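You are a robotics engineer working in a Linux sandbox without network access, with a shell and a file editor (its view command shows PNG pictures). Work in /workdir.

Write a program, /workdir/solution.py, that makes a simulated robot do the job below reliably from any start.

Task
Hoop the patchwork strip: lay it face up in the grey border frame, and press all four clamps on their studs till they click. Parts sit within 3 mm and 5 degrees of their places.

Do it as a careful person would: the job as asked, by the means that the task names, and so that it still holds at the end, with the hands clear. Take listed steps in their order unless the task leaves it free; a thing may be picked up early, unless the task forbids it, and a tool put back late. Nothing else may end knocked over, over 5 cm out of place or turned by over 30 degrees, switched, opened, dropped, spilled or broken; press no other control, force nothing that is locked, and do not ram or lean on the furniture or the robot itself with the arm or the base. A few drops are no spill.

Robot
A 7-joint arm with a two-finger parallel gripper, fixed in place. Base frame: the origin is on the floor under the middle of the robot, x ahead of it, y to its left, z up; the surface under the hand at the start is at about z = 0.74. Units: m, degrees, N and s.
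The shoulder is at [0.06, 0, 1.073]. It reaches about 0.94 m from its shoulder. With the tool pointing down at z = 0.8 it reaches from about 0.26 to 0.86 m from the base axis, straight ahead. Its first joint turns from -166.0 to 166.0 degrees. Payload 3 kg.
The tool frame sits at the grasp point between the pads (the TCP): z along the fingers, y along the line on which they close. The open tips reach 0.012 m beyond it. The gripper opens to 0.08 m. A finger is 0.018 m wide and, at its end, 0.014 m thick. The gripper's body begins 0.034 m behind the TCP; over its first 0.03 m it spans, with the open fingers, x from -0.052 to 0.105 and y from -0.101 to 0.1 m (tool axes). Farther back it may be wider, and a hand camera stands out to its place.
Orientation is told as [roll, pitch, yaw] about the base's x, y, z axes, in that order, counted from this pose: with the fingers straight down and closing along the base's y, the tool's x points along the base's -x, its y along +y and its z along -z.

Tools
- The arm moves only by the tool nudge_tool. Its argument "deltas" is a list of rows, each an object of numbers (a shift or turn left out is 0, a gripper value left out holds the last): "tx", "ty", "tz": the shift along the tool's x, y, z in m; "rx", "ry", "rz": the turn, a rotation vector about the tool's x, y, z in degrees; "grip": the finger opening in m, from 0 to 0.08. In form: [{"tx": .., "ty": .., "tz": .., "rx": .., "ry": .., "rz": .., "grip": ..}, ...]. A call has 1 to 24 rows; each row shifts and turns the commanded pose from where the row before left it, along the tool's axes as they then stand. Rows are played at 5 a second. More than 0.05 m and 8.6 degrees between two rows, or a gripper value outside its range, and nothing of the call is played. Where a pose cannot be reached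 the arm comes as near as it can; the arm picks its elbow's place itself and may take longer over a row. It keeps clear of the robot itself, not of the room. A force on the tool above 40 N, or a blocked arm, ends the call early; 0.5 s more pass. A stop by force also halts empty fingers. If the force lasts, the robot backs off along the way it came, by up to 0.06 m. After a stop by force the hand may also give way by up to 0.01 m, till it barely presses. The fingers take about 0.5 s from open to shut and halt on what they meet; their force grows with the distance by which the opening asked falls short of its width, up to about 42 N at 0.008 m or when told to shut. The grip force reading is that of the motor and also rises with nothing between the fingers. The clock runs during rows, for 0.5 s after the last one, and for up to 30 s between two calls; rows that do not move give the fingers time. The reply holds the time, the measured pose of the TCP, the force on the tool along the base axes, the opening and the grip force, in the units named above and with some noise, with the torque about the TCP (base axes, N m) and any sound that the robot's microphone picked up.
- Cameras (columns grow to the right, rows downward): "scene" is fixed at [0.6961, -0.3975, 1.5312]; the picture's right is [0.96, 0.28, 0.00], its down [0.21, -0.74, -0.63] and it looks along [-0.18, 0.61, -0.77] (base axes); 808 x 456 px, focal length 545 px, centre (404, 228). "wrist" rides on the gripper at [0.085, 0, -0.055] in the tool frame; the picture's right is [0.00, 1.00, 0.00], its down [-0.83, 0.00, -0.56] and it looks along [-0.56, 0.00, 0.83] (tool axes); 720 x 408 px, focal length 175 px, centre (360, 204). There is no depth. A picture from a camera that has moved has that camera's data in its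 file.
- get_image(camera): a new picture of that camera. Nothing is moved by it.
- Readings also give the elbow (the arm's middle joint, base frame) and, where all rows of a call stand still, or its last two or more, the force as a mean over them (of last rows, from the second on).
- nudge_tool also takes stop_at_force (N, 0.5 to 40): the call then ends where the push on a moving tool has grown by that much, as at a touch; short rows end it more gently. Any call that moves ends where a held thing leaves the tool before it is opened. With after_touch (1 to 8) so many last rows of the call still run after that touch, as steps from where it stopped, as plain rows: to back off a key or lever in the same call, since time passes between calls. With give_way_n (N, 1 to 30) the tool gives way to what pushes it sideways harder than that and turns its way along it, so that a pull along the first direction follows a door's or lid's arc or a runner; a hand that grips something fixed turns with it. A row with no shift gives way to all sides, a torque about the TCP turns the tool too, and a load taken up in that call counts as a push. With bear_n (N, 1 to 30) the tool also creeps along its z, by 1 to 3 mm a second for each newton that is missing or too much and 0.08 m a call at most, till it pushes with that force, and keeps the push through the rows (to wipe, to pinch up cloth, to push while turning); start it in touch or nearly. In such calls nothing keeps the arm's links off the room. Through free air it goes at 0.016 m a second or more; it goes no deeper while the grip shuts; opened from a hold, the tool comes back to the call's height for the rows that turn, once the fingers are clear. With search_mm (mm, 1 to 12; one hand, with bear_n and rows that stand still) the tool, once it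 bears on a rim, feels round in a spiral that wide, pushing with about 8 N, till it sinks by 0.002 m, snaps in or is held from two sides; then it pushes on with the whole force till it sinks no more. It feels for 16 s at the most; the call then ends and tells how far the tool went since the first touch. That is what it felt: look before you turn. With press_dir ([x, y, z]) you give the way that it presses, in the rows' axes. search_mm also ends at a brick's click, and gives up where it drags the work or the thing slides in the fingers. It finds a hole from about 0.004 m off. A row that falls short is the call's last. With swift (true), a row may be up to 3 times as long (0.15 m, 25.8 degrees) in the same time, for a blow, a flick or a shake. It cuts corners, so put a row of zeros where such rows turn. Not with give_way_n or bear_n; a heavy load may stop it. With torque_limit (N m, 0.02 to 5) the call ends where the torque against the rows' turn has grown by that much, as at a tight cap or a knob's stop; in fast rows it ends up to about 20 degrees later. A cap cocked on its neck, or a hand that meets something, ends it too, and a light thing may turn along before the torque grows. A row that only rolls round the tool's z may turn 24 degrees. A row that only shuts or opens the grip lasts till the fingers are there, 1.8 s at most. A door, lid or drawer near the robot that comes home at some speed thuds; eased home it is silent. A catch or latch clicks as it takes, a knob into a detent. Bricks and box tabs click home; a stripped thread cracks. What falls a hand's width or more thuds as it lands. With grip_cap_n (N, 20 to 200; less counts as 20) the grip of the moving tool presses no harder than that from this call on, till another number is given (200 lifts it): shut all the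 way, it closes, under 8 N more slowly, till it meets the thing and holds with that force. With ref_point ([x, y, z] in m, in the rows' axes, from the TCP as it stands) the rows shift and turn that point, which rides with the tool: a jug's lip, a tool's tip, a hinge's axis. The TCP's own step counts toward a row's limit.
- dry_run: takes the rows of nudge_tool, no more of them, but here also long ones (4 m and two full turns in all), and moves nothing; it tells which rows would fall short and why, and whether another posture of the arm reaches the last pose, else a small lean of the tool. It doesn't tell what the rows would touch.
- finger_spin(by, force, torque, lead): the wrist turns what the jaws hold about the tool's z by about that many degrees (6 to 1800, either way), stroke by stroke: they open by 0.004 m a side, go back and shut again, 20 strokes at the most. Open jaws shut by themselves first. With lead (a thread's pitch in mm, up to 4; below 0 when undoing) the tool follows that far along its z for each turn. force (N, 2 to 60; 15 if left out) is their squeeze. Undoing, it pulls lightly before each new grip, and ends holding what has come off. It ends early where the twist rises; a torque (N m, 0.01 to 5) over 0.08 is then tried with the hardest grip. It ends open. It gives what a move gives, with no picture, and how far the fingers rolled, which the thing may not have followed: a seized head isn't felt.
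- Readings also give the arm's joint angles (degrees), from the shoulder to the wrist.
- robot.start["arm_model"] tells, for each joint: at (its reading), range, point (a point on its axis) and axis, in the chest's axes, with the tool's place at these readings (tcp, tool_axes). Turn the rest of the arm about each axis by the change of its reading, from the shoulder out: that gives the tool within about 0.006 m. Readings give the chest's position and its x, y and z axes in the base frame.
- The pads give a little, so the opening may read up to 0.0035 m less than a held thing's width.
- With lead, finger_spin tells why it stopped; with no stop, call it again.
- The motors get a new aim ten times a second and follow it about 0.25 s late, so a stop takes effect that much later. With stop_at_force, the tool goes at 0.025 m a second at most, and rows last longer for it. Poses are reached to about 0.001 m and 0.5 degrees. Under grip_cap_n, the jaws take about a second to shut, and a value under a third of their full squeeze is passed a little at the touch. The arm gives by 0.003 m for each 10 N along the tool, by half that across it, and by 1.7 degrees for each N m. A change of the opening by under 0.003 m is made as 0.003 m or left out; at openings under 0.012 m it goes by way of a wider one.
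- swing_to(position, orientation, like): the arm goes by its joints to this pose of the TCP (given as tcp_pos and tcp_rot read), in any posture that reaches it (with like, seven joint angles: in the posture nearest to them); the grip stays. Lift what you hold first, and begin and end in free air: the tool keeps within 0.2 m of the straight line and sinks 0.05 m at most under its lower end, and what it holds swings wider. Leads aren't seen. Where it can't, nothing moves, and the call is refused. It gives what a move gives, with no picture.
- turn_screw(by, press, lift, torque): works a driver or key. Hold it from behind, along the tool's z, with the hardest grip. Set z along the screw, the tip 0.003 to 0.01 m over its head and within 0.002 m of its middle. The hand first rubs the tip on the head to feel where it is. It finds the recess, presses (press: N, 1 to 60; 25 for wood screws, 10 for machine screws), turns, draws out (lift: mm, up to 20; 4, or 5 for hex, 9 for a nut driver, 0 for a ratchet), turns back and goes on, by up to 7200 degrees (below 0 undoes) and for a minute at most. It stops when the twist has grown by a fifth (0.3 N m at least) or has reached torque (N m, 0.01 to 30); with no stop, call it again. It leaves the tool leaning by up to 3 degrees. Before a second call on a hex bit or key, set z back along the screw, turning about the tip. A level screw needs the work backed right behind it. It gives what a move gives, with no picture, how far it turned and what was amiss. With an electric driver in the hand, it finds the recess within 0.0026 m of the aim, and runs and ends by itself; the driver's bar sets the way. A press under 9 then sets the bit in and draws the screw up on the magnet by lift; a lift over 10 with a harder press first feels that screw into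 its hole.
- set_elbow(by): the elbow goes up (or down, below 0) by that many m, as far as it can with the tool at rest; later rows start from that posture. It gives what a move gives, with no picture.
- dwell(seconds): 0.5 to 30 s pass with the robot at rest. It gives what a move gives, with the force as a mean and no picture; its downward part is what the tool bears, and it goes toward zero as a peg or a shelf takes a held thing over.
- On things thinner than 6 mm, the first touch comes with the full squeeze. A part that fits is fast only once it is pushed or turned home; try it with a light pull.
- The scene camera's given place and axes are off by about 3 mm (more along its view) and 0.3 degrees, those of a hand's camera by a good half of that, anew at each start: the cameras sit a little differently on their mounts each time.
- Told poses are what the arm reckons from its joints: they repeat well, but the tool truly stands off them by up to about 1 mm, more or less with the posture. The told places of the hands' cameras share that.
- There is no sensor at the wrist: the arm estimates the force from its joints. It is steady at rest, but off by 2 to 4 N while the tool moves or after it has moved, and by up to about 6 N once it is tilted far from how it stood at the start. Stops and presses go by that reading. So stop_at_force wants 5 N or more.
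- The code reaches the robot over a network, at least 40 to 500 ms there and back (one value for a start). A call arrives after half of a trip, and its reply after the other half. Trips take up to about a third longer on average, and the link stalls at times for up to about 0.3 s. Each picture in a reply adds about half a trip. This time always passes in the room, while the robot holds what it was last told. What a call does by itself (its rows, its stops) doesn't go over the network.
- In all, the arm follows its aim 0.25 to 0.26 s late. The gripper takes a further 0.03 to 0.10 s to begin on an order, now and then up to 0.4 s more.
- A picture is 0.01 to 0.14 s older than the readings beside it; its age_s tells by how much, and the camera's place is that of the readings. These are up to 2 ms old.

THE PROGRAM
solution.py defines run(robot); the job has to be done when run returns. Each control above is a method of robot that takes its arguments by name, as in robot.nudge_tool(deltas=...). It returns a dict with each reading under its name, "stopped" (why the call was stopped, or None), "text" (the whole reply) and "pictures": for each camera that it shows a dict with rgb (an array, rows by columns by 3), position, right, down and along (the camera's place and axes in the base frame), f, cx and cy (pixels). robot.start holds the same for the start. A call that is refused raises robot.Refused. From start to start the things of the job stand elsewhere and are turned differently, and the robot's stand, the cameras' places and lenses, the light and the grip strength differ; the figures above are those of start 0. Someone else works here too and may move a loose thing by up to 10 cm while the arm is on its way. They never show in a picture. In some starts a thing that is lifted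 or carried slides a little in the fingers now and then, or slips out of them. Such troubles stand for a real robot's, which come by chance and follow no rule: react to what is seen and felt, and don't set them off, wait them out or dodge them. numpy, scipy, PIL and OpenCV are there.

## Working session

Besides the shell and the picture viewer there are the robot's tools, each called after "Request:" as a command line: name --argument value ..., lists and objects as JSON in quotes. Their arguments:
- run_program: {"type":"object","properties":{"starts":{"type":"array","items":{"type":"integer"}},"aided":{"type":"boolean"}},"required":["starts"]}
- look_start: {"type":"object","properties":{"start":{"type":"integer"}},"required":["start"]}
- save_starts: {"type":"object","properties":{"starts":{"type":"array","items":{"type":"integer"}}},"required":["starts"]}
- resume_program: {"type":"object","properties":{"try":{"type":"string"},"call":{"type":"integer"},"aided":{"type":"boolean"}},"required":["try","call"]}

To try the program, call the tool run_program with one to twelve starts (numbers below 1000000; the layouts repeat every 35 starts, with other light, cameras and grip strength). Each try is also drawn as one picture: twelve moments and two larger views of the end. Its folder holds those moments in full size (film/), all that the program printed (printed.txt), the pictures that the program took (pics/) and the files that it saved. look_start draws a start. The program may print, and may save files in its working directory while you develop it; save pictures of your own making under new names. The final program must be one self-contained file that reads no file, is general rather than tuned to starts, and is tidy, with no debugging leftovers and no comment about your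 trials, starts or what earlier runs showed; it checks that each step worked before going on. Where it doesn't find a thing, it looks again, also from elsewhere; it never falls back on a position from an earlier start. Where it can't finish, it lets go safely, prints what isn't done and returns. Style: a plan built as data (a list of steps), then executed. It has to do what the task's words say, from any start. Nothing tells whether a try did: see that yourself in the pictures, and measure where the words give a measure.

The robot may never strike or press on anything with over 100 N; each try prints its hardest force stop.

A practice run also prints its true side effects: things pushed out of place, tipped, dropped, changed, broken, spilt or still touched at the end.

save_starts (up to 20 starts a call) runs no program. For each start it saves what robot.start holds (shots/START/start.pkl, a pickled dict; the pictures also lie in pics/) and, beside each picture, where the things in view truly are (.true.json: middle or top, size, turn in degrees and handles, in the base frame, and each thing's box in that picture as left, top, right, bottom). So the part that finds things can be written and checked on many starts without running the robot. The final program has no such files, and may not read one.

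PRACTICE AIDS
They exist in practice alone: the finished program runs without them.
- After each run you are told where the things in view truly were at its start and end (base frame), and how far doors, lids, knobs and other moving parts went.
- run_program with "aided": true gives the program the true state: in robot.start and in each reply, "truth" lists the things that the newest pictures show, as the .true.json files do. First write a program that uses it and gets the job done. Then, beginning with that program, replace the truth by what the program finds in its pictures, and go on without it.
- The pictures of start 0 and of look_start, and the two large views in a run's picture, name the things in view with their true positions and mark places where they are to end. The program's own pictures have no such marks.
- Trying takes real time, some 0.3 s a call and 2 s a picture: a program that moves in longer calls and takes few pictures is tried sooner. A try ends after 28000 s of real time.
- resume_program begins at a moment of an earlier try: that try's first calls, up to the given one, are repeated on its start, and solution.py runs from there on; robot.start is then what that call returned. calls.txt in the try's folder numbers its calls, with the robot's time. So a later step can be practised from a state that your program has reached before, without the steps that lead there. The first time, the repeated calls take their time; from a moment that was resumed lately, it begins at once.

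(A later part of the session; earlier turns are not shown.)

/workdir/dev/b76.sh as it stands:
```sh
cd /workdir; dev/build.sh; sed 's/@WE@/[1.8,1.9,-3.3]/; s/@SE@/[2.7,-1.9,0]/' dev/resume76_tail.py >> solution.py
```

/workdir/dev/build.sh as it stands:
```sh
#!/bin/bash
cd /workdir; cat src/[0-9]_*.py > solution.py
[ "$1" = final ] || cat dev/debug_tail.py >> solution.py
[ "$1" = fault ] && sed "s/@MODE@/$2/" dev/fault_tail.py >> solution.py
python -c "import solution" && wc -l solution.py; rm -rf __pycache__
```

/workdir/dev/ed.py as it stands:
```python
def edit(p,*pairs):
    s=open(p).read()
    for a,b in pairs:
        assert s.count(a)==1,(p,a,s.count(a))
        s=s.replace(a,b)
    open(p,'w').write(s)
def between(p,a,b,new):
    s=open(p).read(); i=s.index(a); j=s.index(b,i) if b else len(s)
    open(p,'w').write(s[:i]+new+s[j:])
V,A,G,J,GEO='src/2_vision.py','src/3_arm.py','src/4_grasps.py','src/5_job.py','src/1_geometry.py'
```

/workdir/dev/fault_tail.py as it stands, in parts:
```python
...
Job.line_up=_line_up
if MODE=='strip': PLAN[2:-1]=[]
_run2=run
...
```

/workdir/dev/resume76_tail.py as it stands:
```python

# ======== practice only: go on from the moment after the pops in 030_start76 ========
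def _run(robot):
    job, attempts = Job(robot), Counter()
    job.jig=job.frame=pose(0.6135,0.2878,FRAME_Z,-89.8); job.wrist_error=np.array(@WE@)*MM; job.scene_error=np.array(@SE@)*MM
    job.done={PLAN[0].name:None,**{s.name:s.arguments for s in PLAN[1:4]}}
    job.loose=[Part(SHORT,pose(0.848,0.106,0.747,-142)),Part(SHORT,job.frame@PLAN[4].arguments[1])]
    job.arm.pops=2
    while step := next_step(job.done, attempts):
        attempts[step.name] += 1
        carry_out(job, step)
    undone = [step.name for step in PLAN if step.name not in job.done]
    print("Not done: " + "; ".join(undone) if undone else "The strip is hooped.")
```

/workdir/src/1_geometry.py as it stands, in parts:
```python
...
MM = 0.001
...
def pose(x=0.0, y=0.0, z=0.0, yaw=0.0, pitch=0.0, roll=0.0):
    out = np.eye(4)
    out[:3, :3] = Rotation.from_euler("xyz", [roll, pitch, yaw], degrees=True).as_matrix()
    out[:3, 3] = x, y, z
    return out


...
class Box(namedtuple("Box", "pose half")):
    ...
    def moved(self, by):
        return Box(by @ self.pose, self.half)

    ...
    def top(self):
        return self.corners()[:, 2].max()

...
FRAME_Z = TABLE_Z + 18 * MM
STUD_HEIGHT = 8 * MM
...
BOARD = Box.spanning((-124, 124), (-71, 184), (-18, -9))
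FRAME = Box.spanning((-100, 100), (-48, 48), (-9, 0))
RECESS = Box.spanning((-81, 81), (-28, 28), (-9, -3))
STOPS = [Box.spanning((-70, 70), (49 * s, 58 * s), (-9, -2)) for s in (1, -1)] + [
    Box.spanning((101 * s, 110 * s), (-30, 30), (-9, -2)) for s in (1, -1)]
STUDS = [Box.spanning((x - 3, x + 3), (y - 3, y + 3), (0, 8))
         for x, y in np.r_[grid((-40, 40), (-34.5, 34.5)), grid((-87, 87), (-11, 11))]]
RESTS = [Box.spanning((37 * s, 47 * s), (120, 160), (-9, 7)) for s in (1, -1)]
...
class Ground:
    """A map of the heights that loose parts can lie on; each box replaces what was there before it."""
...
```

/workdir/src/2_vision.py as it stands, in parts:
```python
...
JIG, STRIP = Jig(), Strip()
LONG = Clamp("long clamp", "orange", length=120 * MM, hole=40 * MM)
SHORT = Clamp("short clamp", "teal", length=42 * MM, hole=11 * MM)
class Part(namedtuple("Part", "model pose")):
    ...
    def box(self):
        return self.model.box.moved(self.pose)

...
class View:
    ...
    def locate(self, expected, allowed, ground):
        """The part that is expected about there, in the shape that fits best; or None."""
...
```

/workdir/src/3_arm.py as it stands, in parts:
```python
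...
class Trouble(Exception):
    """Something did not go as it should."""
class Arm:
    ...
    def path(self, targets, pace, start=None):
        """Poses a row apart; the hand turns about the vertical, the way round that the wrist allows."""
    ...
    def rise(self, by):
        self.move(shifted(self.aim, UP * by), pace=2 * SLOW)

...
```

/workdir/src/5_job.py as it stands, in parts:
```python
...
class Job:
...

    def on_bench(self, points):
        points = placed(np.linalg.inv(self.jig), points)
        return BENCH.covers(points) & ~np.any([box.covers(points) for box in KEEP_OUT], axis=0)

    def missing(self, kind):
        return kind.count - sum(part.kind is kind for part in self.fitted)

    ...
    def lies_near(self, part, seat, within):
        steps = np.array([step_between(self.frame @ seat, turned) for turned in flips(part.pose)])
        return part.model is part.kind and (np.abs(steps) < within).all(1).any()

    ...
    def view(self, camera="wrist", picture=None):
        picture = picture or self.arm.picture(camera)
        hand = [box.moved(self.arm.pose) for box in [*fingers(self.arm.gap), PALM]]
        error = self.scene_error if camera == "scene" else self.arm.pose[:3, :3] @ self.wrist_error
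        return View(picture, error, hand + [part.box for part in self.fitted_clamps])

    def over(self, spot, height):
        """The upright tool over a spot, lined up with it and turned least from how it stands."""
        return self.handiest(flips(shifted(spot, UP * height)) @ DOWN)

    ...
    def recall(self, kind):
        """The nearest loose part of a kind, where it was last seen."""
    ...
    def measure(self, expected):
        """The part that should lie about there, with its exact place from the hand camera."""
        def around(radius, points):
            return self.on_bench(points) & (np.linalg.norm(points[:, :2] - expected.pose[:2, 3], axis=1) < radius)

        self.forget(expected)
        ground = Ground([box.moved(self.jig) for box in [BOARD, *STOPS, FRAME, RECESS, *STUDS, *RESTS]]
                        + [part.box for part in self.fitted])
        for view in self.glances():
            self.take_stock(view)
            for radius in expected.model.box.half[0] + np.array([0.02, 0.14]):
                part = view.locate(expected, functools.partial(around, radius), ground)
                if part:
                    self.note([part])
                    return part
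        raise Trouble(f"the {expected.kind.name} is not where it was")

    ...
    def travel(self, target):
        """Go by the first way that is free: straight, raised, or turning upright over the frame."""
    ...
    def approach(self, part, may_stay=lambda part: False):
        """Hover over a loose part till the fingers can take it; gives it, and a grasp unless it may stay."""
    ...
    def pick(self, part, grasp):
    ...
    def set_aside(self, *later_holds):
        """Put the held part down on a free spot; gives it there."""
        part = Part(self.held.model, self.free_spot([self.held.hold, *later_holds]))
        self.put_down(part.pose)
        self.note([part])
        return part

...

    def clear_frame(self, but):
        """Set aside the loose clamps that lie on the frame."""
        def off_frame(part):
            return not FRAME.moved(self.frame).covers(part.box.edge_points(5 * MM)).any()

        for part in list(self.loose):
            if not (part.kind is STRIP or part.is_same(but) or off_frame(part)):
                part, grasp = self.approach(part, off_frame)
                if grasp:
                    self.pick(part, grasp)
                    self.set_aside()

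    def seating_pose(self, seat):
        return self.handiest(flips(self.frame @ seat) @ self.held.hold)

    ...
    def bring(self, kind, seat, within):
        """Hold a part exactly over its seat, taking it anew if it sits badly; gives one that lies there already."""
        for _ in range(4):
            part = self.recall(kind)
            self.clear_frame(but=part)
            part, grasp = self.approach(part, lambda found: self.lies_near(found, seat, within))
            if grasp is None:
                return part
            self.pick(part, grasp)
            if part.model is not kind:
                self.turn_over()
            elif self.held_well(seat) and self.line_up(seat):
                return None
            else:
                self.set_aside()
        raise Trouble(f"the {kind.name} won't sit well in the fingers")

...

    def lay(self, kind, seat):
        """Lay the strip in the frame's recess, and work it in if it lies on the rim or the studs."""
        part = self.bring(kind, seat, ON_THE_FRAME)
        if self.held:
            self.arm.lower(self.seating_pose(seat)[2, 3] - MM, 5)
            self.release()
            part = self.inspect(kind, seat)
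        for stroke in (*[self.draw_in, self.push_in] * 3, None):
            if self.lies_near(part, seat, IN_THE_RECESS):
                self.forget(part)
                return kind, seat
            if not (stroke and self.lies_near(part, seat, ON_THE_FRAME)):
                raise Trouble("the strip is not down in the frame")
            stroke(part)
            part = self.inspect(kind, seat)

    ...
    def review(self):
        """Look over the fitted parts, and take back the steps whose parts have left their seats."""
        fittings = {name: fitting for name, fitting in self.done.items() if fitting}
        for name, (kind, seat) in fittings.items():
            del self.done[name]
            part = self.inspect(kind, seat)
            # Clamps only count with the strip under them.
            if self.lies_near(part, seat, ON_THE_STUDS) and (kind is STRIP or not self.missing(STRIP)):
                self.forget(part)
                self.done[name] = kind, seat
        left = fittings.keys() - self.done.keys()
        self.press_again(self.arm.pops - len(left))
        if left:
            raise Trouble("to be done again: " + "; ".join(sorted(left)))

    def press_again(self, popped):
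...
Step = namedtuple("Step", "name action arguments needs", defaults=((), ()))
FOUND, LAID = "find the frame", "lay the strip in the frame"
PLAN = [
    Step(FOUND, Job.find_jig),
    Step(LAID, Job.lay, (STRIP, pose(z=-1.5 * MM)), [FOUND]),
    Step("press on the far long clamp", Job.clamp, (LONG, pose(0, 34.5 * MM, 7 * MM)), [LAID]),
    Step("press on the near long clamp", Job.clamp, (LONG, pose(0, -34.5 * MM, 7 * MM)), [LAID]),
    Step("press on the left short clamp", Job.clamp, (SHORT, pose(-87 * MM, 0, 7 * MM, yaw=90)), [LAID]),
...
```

View /workdir/dev/a.png

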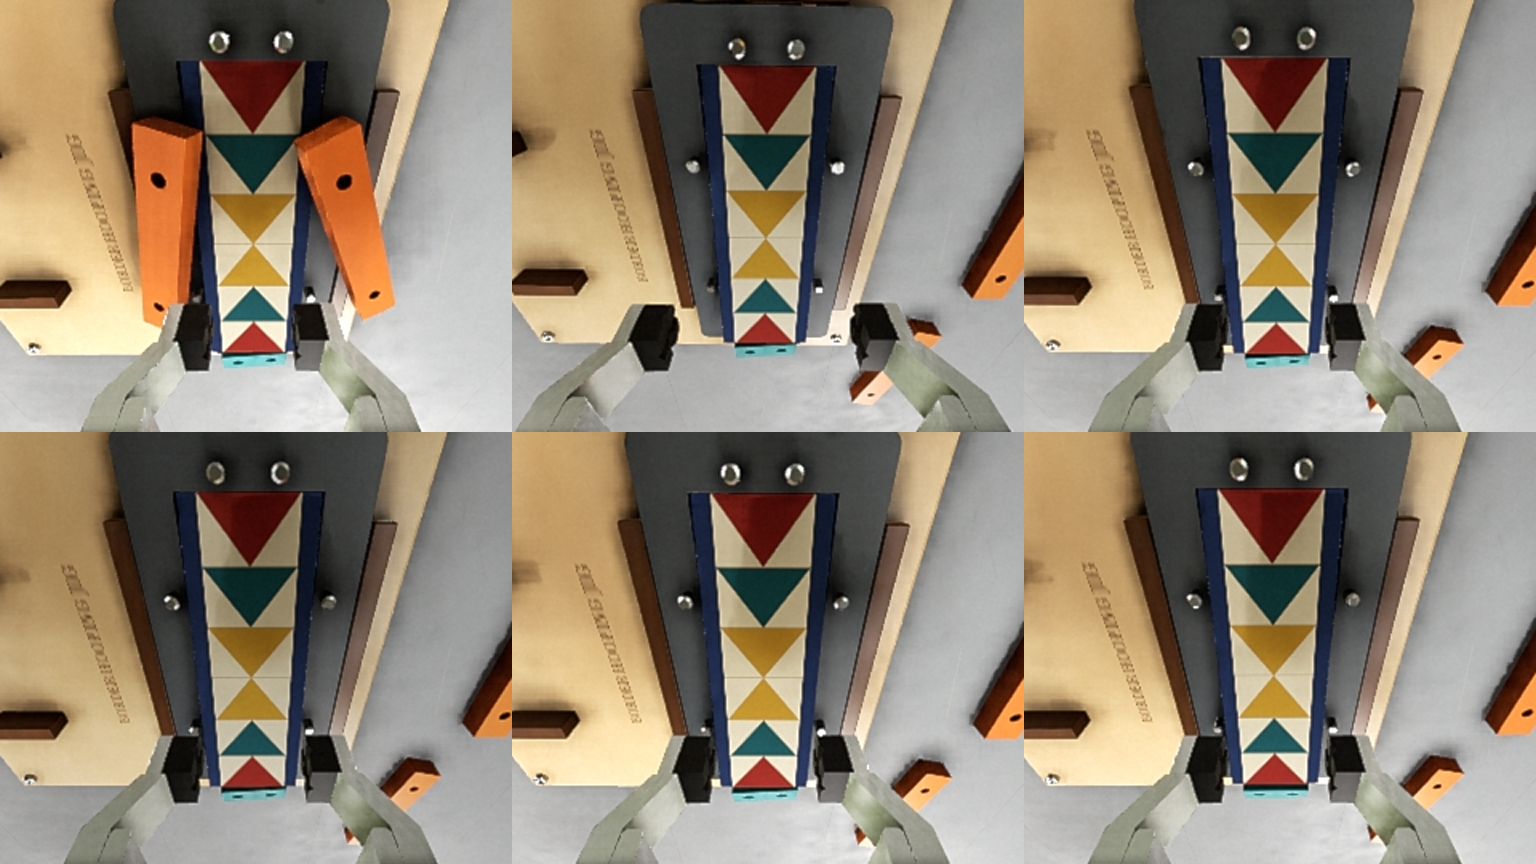

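```bash
cd /workdir; cat > /tmp/e5.py <<'EOF'
import sys; sys.path.insert(0,'/workdir/dev')
from ed import *
between(J,'    def clear_frame(self, but):','    def seating_pose','')
edit(J,('''            part = self.recall(kind)
            self.clear_frame(but=part)
            part, grasp = self.approach(part, lambda found: self.lies_near(found, seat, within))
''','''            part, grasp = self.approach(self.recall(kind), lambda found: self.lies_near(found, seat, within))
'''),
('''        ground = Ground([box.moved(self.jig) for box in [BOARD, *STOPS, FRAME, RECESS, *STUDS, *RESTS]]
                        + [part.box for part in self.fitted])
        for view''','''        ground = self.ground()
        for view'''),
('''    def on_bench(self, points):''','''    def ground(self):
        return Ground([box.moved(self.jig) for box in [BOARD, *STOPS, FRAME, RECESS, *STUDS, *RESTS]]
                      + [part.box for part in self.fitted])

    def on_bench(self, points):'''),
('''    def lay(self, kind, seat):''','''    def clear_frame(self):
        """Set aside any loose clamps that lie on the frame."""
        on_frame = functools.partial(FRAME.moved(self.frame).covers, margin=20 * MM)
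        for kind in (LONG, SHORT):
            while self.missing(kind):
                self.travel(self.over(self.frame @ pose(yaw=90), 0.08))
                part = self.view().locate(Part(kind, self.frame @ pose(z=kind.box.half[2])), on_frame, self.ground())
                if not part:
                    break
                self.pick(*self.approach(part))
                self.arm.rise(30 * MM)
                self.set_aside()

    def lay(self, kind, seat):'''),
('''                raise Trouble("the strip is not down in the frame")
''','''                del self.done[CLEARED]
                raise Trouble("the strip is not down in the frame")
'''),
('''        if left:
''','''        if left:
            self.done.pop(CLEARED, None)
'''),
('''FOUND, LAID = "find the frame", "lay the strip in the frame"
''','''FOUND, CLEARED, LAID = "find the frame", "see that the frame is clear", "lay the strip in the frame"
'''),
('''    Step(LAID,''','''    Step(CLEARED, Job.clear_frame, (), [FOUND]),
    Step(LAID,'''),
('del self.done[CLEARED]','self.done.pop(CLEARED, None)'))
edit('/workdir/dev/resume76_tail.py',('{PLAN[0].name:None,**{s.name:s.arguments for s in PLAN[1:4]}}','{FOUND:None,CLEARED:None,**{s.name:s.arguments for s in PLAN[2:5]}}'),('PLAN[4].arguments','PLAN[5].arguments'))
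edit('/workdir/dev/fault_tail.py',('PLAN[2:-1]=[]','PLAN[3:-1]=[]'))
EOF
python /tmp/e5.py; sed -n '/    def find_jig/,/    def clear_frame/p' src/5_job.py | head -20; bash dev/b76.sh
```

```text
    def find_jig(self):
        """Find the jig, then see it from two sides, which also shows how far the cameras are off."""
        def in_reach(points):
            return np.abs(np.linalg.norm(points[:, :2], axis=1) - 0.67) < 0.38

        self.jig = None
        first = [self.view(camera, picture) for camera, picture in sorted(self.robot.start["pictures"].items())]
        for view in itertools.chain(first, self.survey()):
            strips = view.search(STRIP, FRAME_Z + STRIP_REST[2, 3], in_reach)[:1]
            hints = [turned @ np.linalg.inv(STRIP_REST) for strip, _ in strips for turned in flips(strip)]
            found = view.search(JIG, FRAME_Z, in_reach, hints, seeds=8000)
            if found and found[0][1] > JIG.threshold:
                break
        else:
            raise Trouble("the frame is not to be seen")
        rough = self.jig = self.frame = found[0][0]
        self.take_stock(view)
        equations, places, headings = [], [], []
        for turn in (90, 0):
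            self.travel(self.over(self.jig @ pose(yaw=turn), 0.08))
1495 solution.py
```

```bash
cd /workdir; sed -i 's/            while self.missing(kind):/            for _ in range(self.missing(kind)):/' src/5_job.py; bash dev/b76.sh
```

```text
1495 solution.py
```

Request:
resume_program --try "030_start76" --call 84

```text
start 76: the program ran to its end; ended at 1323 s after 541 calls; force stops 0; side effects: none; picture: runs/035_start76/film.png
truly, at the start (base frame, m): patchwork strip middle [0.753, 0.287, 0.766], turned -90.0 degrees; long frame clamp middle [0.73, 0.479, 0.747], turned 132.0 degrees; long frame clamp middle [0.643, 0.063, 0.747], turned 154.0 degrees; short frame clamp middle [0.463, 0.377, 0.747], turned 113.0 degrees; short frame clamp middle [0.848, 0.106, 0.747], turned -142.0 degrees; thumb nut middle [0.58, -0.043, 0.762], turned -90.0 degrees; number ring middle [0.632, -0.043, 0.76], turned -90.0 degrees; tensioner block middle [0.648, -0.183, 0.788], turned -90.0 degrees; parts board middle [0.658, -0.043, 0.752], turned 0.0 degrees; tension spring middle [0.684, -0.043, 0.766], turned -90.0 degrees; spring cup middle [0.736, -0.043, 0.76], turned -90.0 degrees; scrap tray middle [0.598, -0.333, 0.749], turned -90.0 degrees; rusty disc middle [0.758, -0.193, 0.742], turned -90.0 degrees; spare disc holder middle [0.718, -0.323, 0.752], turned -90.0 degrees
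truly, at the end (base frame, m): patchwork strip middle [0.612, 0.287, 0.766], turned -90.0 degrees; long frame clamp middle [0.655, 0.087, 0.747], turned 16.0 degrees; long frame clamp middle [0.454, 0.288, 0.747], turned 120.0 degrees; short frame clamp middle [0.613, 0.377, 0.77], turned 90.0 degrees; border frame middle [0.612, 0.288, 0.758], turned -90.0 degrees; number ring middle [0.632, -0.043, 0.76], turned -90.0 degrees; thumb nut middle [0.58, -0.043, 0.762], turned -90.0 degrees; parts board middle [0.658, -0.043, 0.752], turned 0.0 degrees
!!!!! 179.8 to be done again: lay the strip in the frame; press on the far long clamp; press on the near long clamp
!!!!! 286.5 the fingers met something on the way to the short clamp
!!!!! 317.4 the fingers met something on the way to the short clamp
!!!!! 349.2 the fingers met something on the way to the short clamp
!!!!! 382.0 the fingers met something on the way to the short clamp
!!!!! 410.2 the fingers met something on the way to the short clamp
!!!!! 434.6 the fingers met something on the way to the short clamp
!!!!! 459.1 the fingers met something on the way to the short clamp
!!!!! 491.9 the fingers met something on the way to the short clamp
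!!!!! 602.3 the strip is not down in the frame
!!!!! 706.3 the strip is not down in the frame
!!!!! 808.7 the strip is not down in the frame
!!!!! 908.3 the strip is not down in the frame
!!!!! 1012.8 the strip is not down in the frame
!!!!! 1116.4 the strip is not down in the frame
!!!!! 1214.8 the strip is not down in the frame
!!!!! 1318.6 the strip is not down in the frame
!!! clicks 0 pops 0 searches 0 smooth 48 aside 2 drag 0 tip-press 0 turned 0
Not done: see that the frame is clear; lay the strip in the frame; press on the far long clamp; press on the near long clamp; press on the left short clamp; press on the right short clamp; see that everything is still in place
```

```bash
cd /workdir; cat > /tmp/e6.py <<'EOF'
import sys; sys.path.insert(0,'/workdir/dev')
from ed import *
between(J,'    def clear_frame(self):','    def lay(','''    def clear_frame(self):
        """Set aside any loose clamps that lie on the frame, and the strip if it has come to lie on one."""
        on_frame = functools.partial(FRAME.moved(self.frame).covers, margin=20 * MM)
        for kind in (LONG, STRIP, SHORT):
            for _ in range(self.missing(kind)):
                self.travel(self.over(self.frame @ pose(yaw=90), 0.08))
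                part = self.view().locate(Part(kind, self.frame), on_frame, self.ground())
                if not part or (kind is STRIP and part.box.top() < FRAME_Z + STUD_HEIGHT + 5 * MM):
                    break
                self.pick(*self.approach(part))
                self.arm.rise(30 * MM)
                self.set_aside()

''')
EOF
python /tmp/e6.py; bash dev/b76.sh
```

```text
1495 solution.py
```

Request:
resume_program --try "030_start76" --call 84

```text
start 76: the program ran to its end; ended at 619 s after 198 calls; force stops 0; side effects: none; picture: runs/036_start76/film.png
truly, at the start (base frame, m): patchwork strip middle [0.753, 0.287, 0.766], turned -90.0 degrees; long frame clamp middle [0.73, 0.479, 0.747], turned 132.0 degrees; long frame clamp middle [0.643, 0.063, 0.747], turned 154.0 degrees; short frame clamp middle [0.463, 0.377, 0.747], turned 113.0 degrees; short frame clamp middle [0.848, 0.106, 0.747], turned -142.0 degrees; thumb nut middle [0.58, -0.043, 0.762], turned -90.0 degrees; number ring middle [0.632, -0.043, 0.76], turned -90.0 degrees; tensioner block middle [0.648, -0.183, 0.788], turned -90.0 degrees; parts board middle [0.658, -0.043, 0.752], turned 0.0 degrees; tension spring middle [0.684, -0.043, 0.766], turned -90.0 degrees; spring cup middle [0.736, -0.043, 0.76], turned -90.0 degrees; scrap tray middle [0.598, -0.333, 0.749], turned -90.0 degrees; rusty disc middle [0.758, -0.193, 0.742], turned -90.0 degrees; spare disc holder middle [0.718, -0.323, 0.752], turned -90.0 degrees
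truly, at the end (base frame, m): patchwork strip middle [0.614, 0.287, 0.756], turned 90.0 degrees; long frame clamp middle [0.58, 0.287, 0.765], turned 90.0 degrees; long frame clamp middle [0.648, 0.287, 0.765], turned 90.0 degrees; short frame clamp middle [0.614, 0.373, 0.765], turned 90.0 degrees; short frame clamp middle [0.614, 0.2, 0.765], turned -91.0 degrees; border frame middle [0.614, 0.287, 0.758], turned -90.0 degrees; number ring middle [0.632, -0.043, 0.76], turned -90.0 degrees; thumb nut middle [0.58, -0.043, 0.762], turned -90.0 degrees; tension spring middle [0.684, -0.043, 0.766], turned -90.0 degrees; parts board middle [0.658, -0.043, 0.752], turned 0.0 degrees; spring cup middle [0.736, -0.043, 0.76], turned -90.0 degrees; tensioner block middle [0.648, -0.183, 0.788], turned -90.0 degrees
!!!!! 185.7 to be done again: lay the strip in the frame; press on the far long clamp; press on the near long clamp
!!!!! 554.7 the short clamp is not where it was
!!! clicks 4 pops 0 searches 2 smooth 1 aside 4 drag 0 tip-press 1 turned 0
The strip is hooped.
```

```bash
cd /workdir; grep -v 'search\|judged' runs/036_start76/log.txt | sed 's/ J\[[^]]*\]~-\?[0-9]*//' | awk '{ if ($0 ~ /=====|!!!/ || ($1+0>262 && $1+0<290) || ($1+0>325 && $1+0<352)|| $0 ~ /strip/) print }' | head -70 | cut -c1-170;  grep -B14 -A3 '^!!!!! 554' runs/036_start76/log.txt | grep -v judged | cut -c1-200
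```

```text
===== press on the left short clamp
   pic0 review/inspect strip (612.9,286.4,765.4) y-89.9 t6.5 sup 1.00 moved [1.3, -0.6, 8.9, 0.0, 6.5, -0.1]
   INSPECT strip [1.78, -0.5, 8.72, 0.01, 6.54, 0.19]
!!!!! 185.7 to be done again: lay the strip in the frame; press on the far long clamp; press on the near long clamp
press on the left short clamp: to be done again: lay the strip in the frame; press on the far long clamp; press on the near long clamp
===== see that the frame is clear
263.6 put_down/travel/move/follow n13  [0.6534, 0.0869, 0.7967] [-0.5, 1.8, 15.4] e[0.4, -0.6, 1.0]/0.3 F[-0.6, 2.3, 1.8] g0.0213/44.8 
267.7 set_aside/put_down/lower/follow n17 [6] [0.654, 0.0867, 0.7579] [-0.5, 1.8, 15.4] e[1.0, -0.8, 3.2]/0.3 F[0.1, 1.0, 3.4] g0.0211/45.3 TOUCH17
269.2 set_aside/put_down/release/grip n2 [200] [0.654, 0.0867, 0.758] [-0.5, 1.8, 15.4] e[1.0, -0.8, 0.1]/0.3 F[0.5, 0.9, 2.8] g0.0301/0.1 
271.4 release/rise/move/follow n7  [0.654, 0.087, 0.8027] [-0.5, 1.8, 15.4] e[1.0, -0.5, -0.2]/0.3 F[0.1, 2.0, -0.2] g0.0301/0.0 
274.0 clear_frame/travel/move/follow n8  [0.6133, 0.2878, 0.8385] [0.2, -0.4, 0.2] e[-0.1, -0.4, 0.3]/0.5 F[0.3, 1.8, 1.2] g0.0301/0.0 
280.6 hover/travel/move/follow n14  [0.6128, 0.2849, 0.8315] [0.2, 7.3, -90.1] e[0.7, -0.6, 0.9]/0.3 F[-0.6, 1.0, -0.5] g0.0301/0.1 
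282.1 clear_frame/approach/hover/grip n2 [200] [0.6128, 0.285, 0.8315] [0.2, 7.3, -90.0] e[0.7, -0.5, 0.6]/0.3 F[-0.6, 1.1, -0.5] g0.0671/0.0 
   MEASURED strip (1.5,-0.8,8.8) y179.6 t7.4
287.4 hover/travel/move/follow n3  [0.6128, 0.285, 0.8315] [0.2, 7.3, -90.0] e[0.1, -0.1, 0.7]/0.4 F[-0.5, 1.1, -0.5] g0.0671/0.0 
   pic13 clear_frame/pick/measure_held strip (613.1,286.6,789.0) y89.9 t7.6 sup 1.00 moved [0.1, -0.5, -0.2, 0.0, -0.3, 0.0]
328.7 clear_frame/pick/lower/follow n22 [8] [0.612, 0.373, 0.7734] [-0.1, 0.0, -178.4] e[0.0, -0.6, 0.2]/0.1 F[2.7, 1.2, 2.4] g0.0343/0.1 
330.2 clear_frame/pick/grip n2 [60] [0.612, 0.3732, 0.7736] [-0.1, 0.0, -178.0] e[0.0, -0.4, 0.4]/0.4 F[1.3, 2.0, 2.8] g0.0209/44.9 
332.0 pick/rise/move/follow n5  [0.6116, 0.3739, 0.7934] [-0.1, 0.0, -177.9] e[-0.4, 0.3, 0.0]/0.5 F[0.7, 1.2, -1.2] g0.0209/45.6 
334.5 clear_frame/rise/move/follow n6  [0.6116, 0.3735, 0.823] [-0.1, 0.0, -177.9] e[-0.4, -0.1, -0.4]/0.4 F[-0.3, 1.5, 0.8] g0.0209/45.1 
336.6 put_down/travel/move/follow n5  [0.6119, 0.4885, 0.7924] [0.1, 0.2, -164.7] e[-0.3, 0.0, -0.1]/0.1 F[0.3, 0.5, 0.5] g0.0209/44.9 
340.8 set_aside/put_down/lower/follow n17 [6] [0.6123, 0.4887, 0.7543] [0.1, 0.2, -164.7] e[0.1, 0.2, 2.8]/0.1 F[-1.3, -0.2, 3.0] g0.0209/44.7 TOUCH17
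342.0 set_aside/put_down/release/grip n2 [200] [0.6123, 0.4888, 0.7542] [0.1, 0.2, -164.7] e[0.1, 0.3, -0.1]/0.1 F[0.2, 2.0, 1.9] g0.0299/0.1 
344.2 release/rise/move/follow n7  [0.6122, 0.4887, 0.799] [0.1, 0.2, -164.7] e[0.0, 0.2, -0.3]/0.1 F[0.4, -1.7, -0.8] g0.0299/0.1 
346.7 clear_frame/travel/move/follow n8  [0.6131, 0.2886, 0.838] [0.2, 0.0, -179.8] e[-0.3, 0.4, -0.2]/0.3 F[0.2, 1.8, 0.9] g0.0299/0.0 
===== lay the strip in the frame
   MEASURED strip (0.8,140.5,8.3) y0.3 t0.1
   pic19 lay/bring/pick/measure_held strip (753.8,287.8,779.8) y-89.4 t0.1 sup 1.00 moved [-0.1, -0.3, 0.3, 0.2, 0.0, -0.1]
   pic20 lay/bring/line_up/measure_held strip (612.7,288.3,779.5) y-90.0 t0.2 sup 1.00 moved [-0.3, -0.8, -0.2, 0.2, -0.0, -0.1]
   pic21 lay/inspect strip (613.3,287.2,759.5) y-90.5 t0.1 sup 1.00 moved [-0.1, 0.7, 2.8, 0.1, -0.1, -0.1]
   INSPECT strip [0.04, 0.05, 3.04, 0.13, -0.05, -0.7]
   pic22 lay/inspect strip (613.1,287.3,756.4) y-90.2 t0.1 sup 1.00 moved [0.0, -0.1, -0.0, 0.1, -0.0, -0.4]
   INSPECT strip [-0.18, -0.02, -0.18, 0.09, -0.0, -0.36]
===== press on the far long clamp
===== press on the near long clamp
===== press on the left short clamp
===== press on the right short clamp
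!!!!! 554.7 the short clamp is not where it was
===== press on the right short clamp
===== see that everything is still in place
   pic46 review/inspect strip (613.3,287.2,756.4) y-90.1 t0.1 sup 1.00 moved [-0.1, -0.0, 0.3, 0.0, -0.1, -0.4]
   INSPECT strip [-0.55, -0.19, -0.33, 0.04, -0.06, -0.25]
===== take the hand away
The strip is hooped.
   pic40 search short clamp on its side 0.65(597.5,339.7,751.0) y154.2 t0.0 0.54(616.9,332.1,751.0) y158.4 t0.0 0.46(607.9,326.6,751.0) y56.8 t0.0
   pic40 search short clamp on its side 0.66(589.5,344.9,760.0) y154.7 t0.0 0.56(607.5,338.4,760.0) y159.5 t0.0
   pic40 search short clamp on its side 0.66(584.1,348.8,766.0) y154.4 t0.0 0.56(601.9,342.8,766.0) y162.9 t0.0
   pic40 search short clamp on its side 0.64(580.2,349.7,769.0) y-22.3 t0.0 0.54(598.1,343.9,769.0) y160.7 t0.0
   pic40 search short clamp on its side 0.64(571.7,352.6,776.0) y-8.4 t0.0 0.57(580.3,350.6,776.0) y-16.8 t0.0
!!!!! 554.7 the short clamp is not where it was
press on the right short clamp: the short clamp is not where it was
===== press on the right short clamp
   pic41 search short clamp 0.91(846.0,105.1,747.0) y126.2 t0.0 0.52(832.6,109.4,747.0) y59.4 t0.0
```

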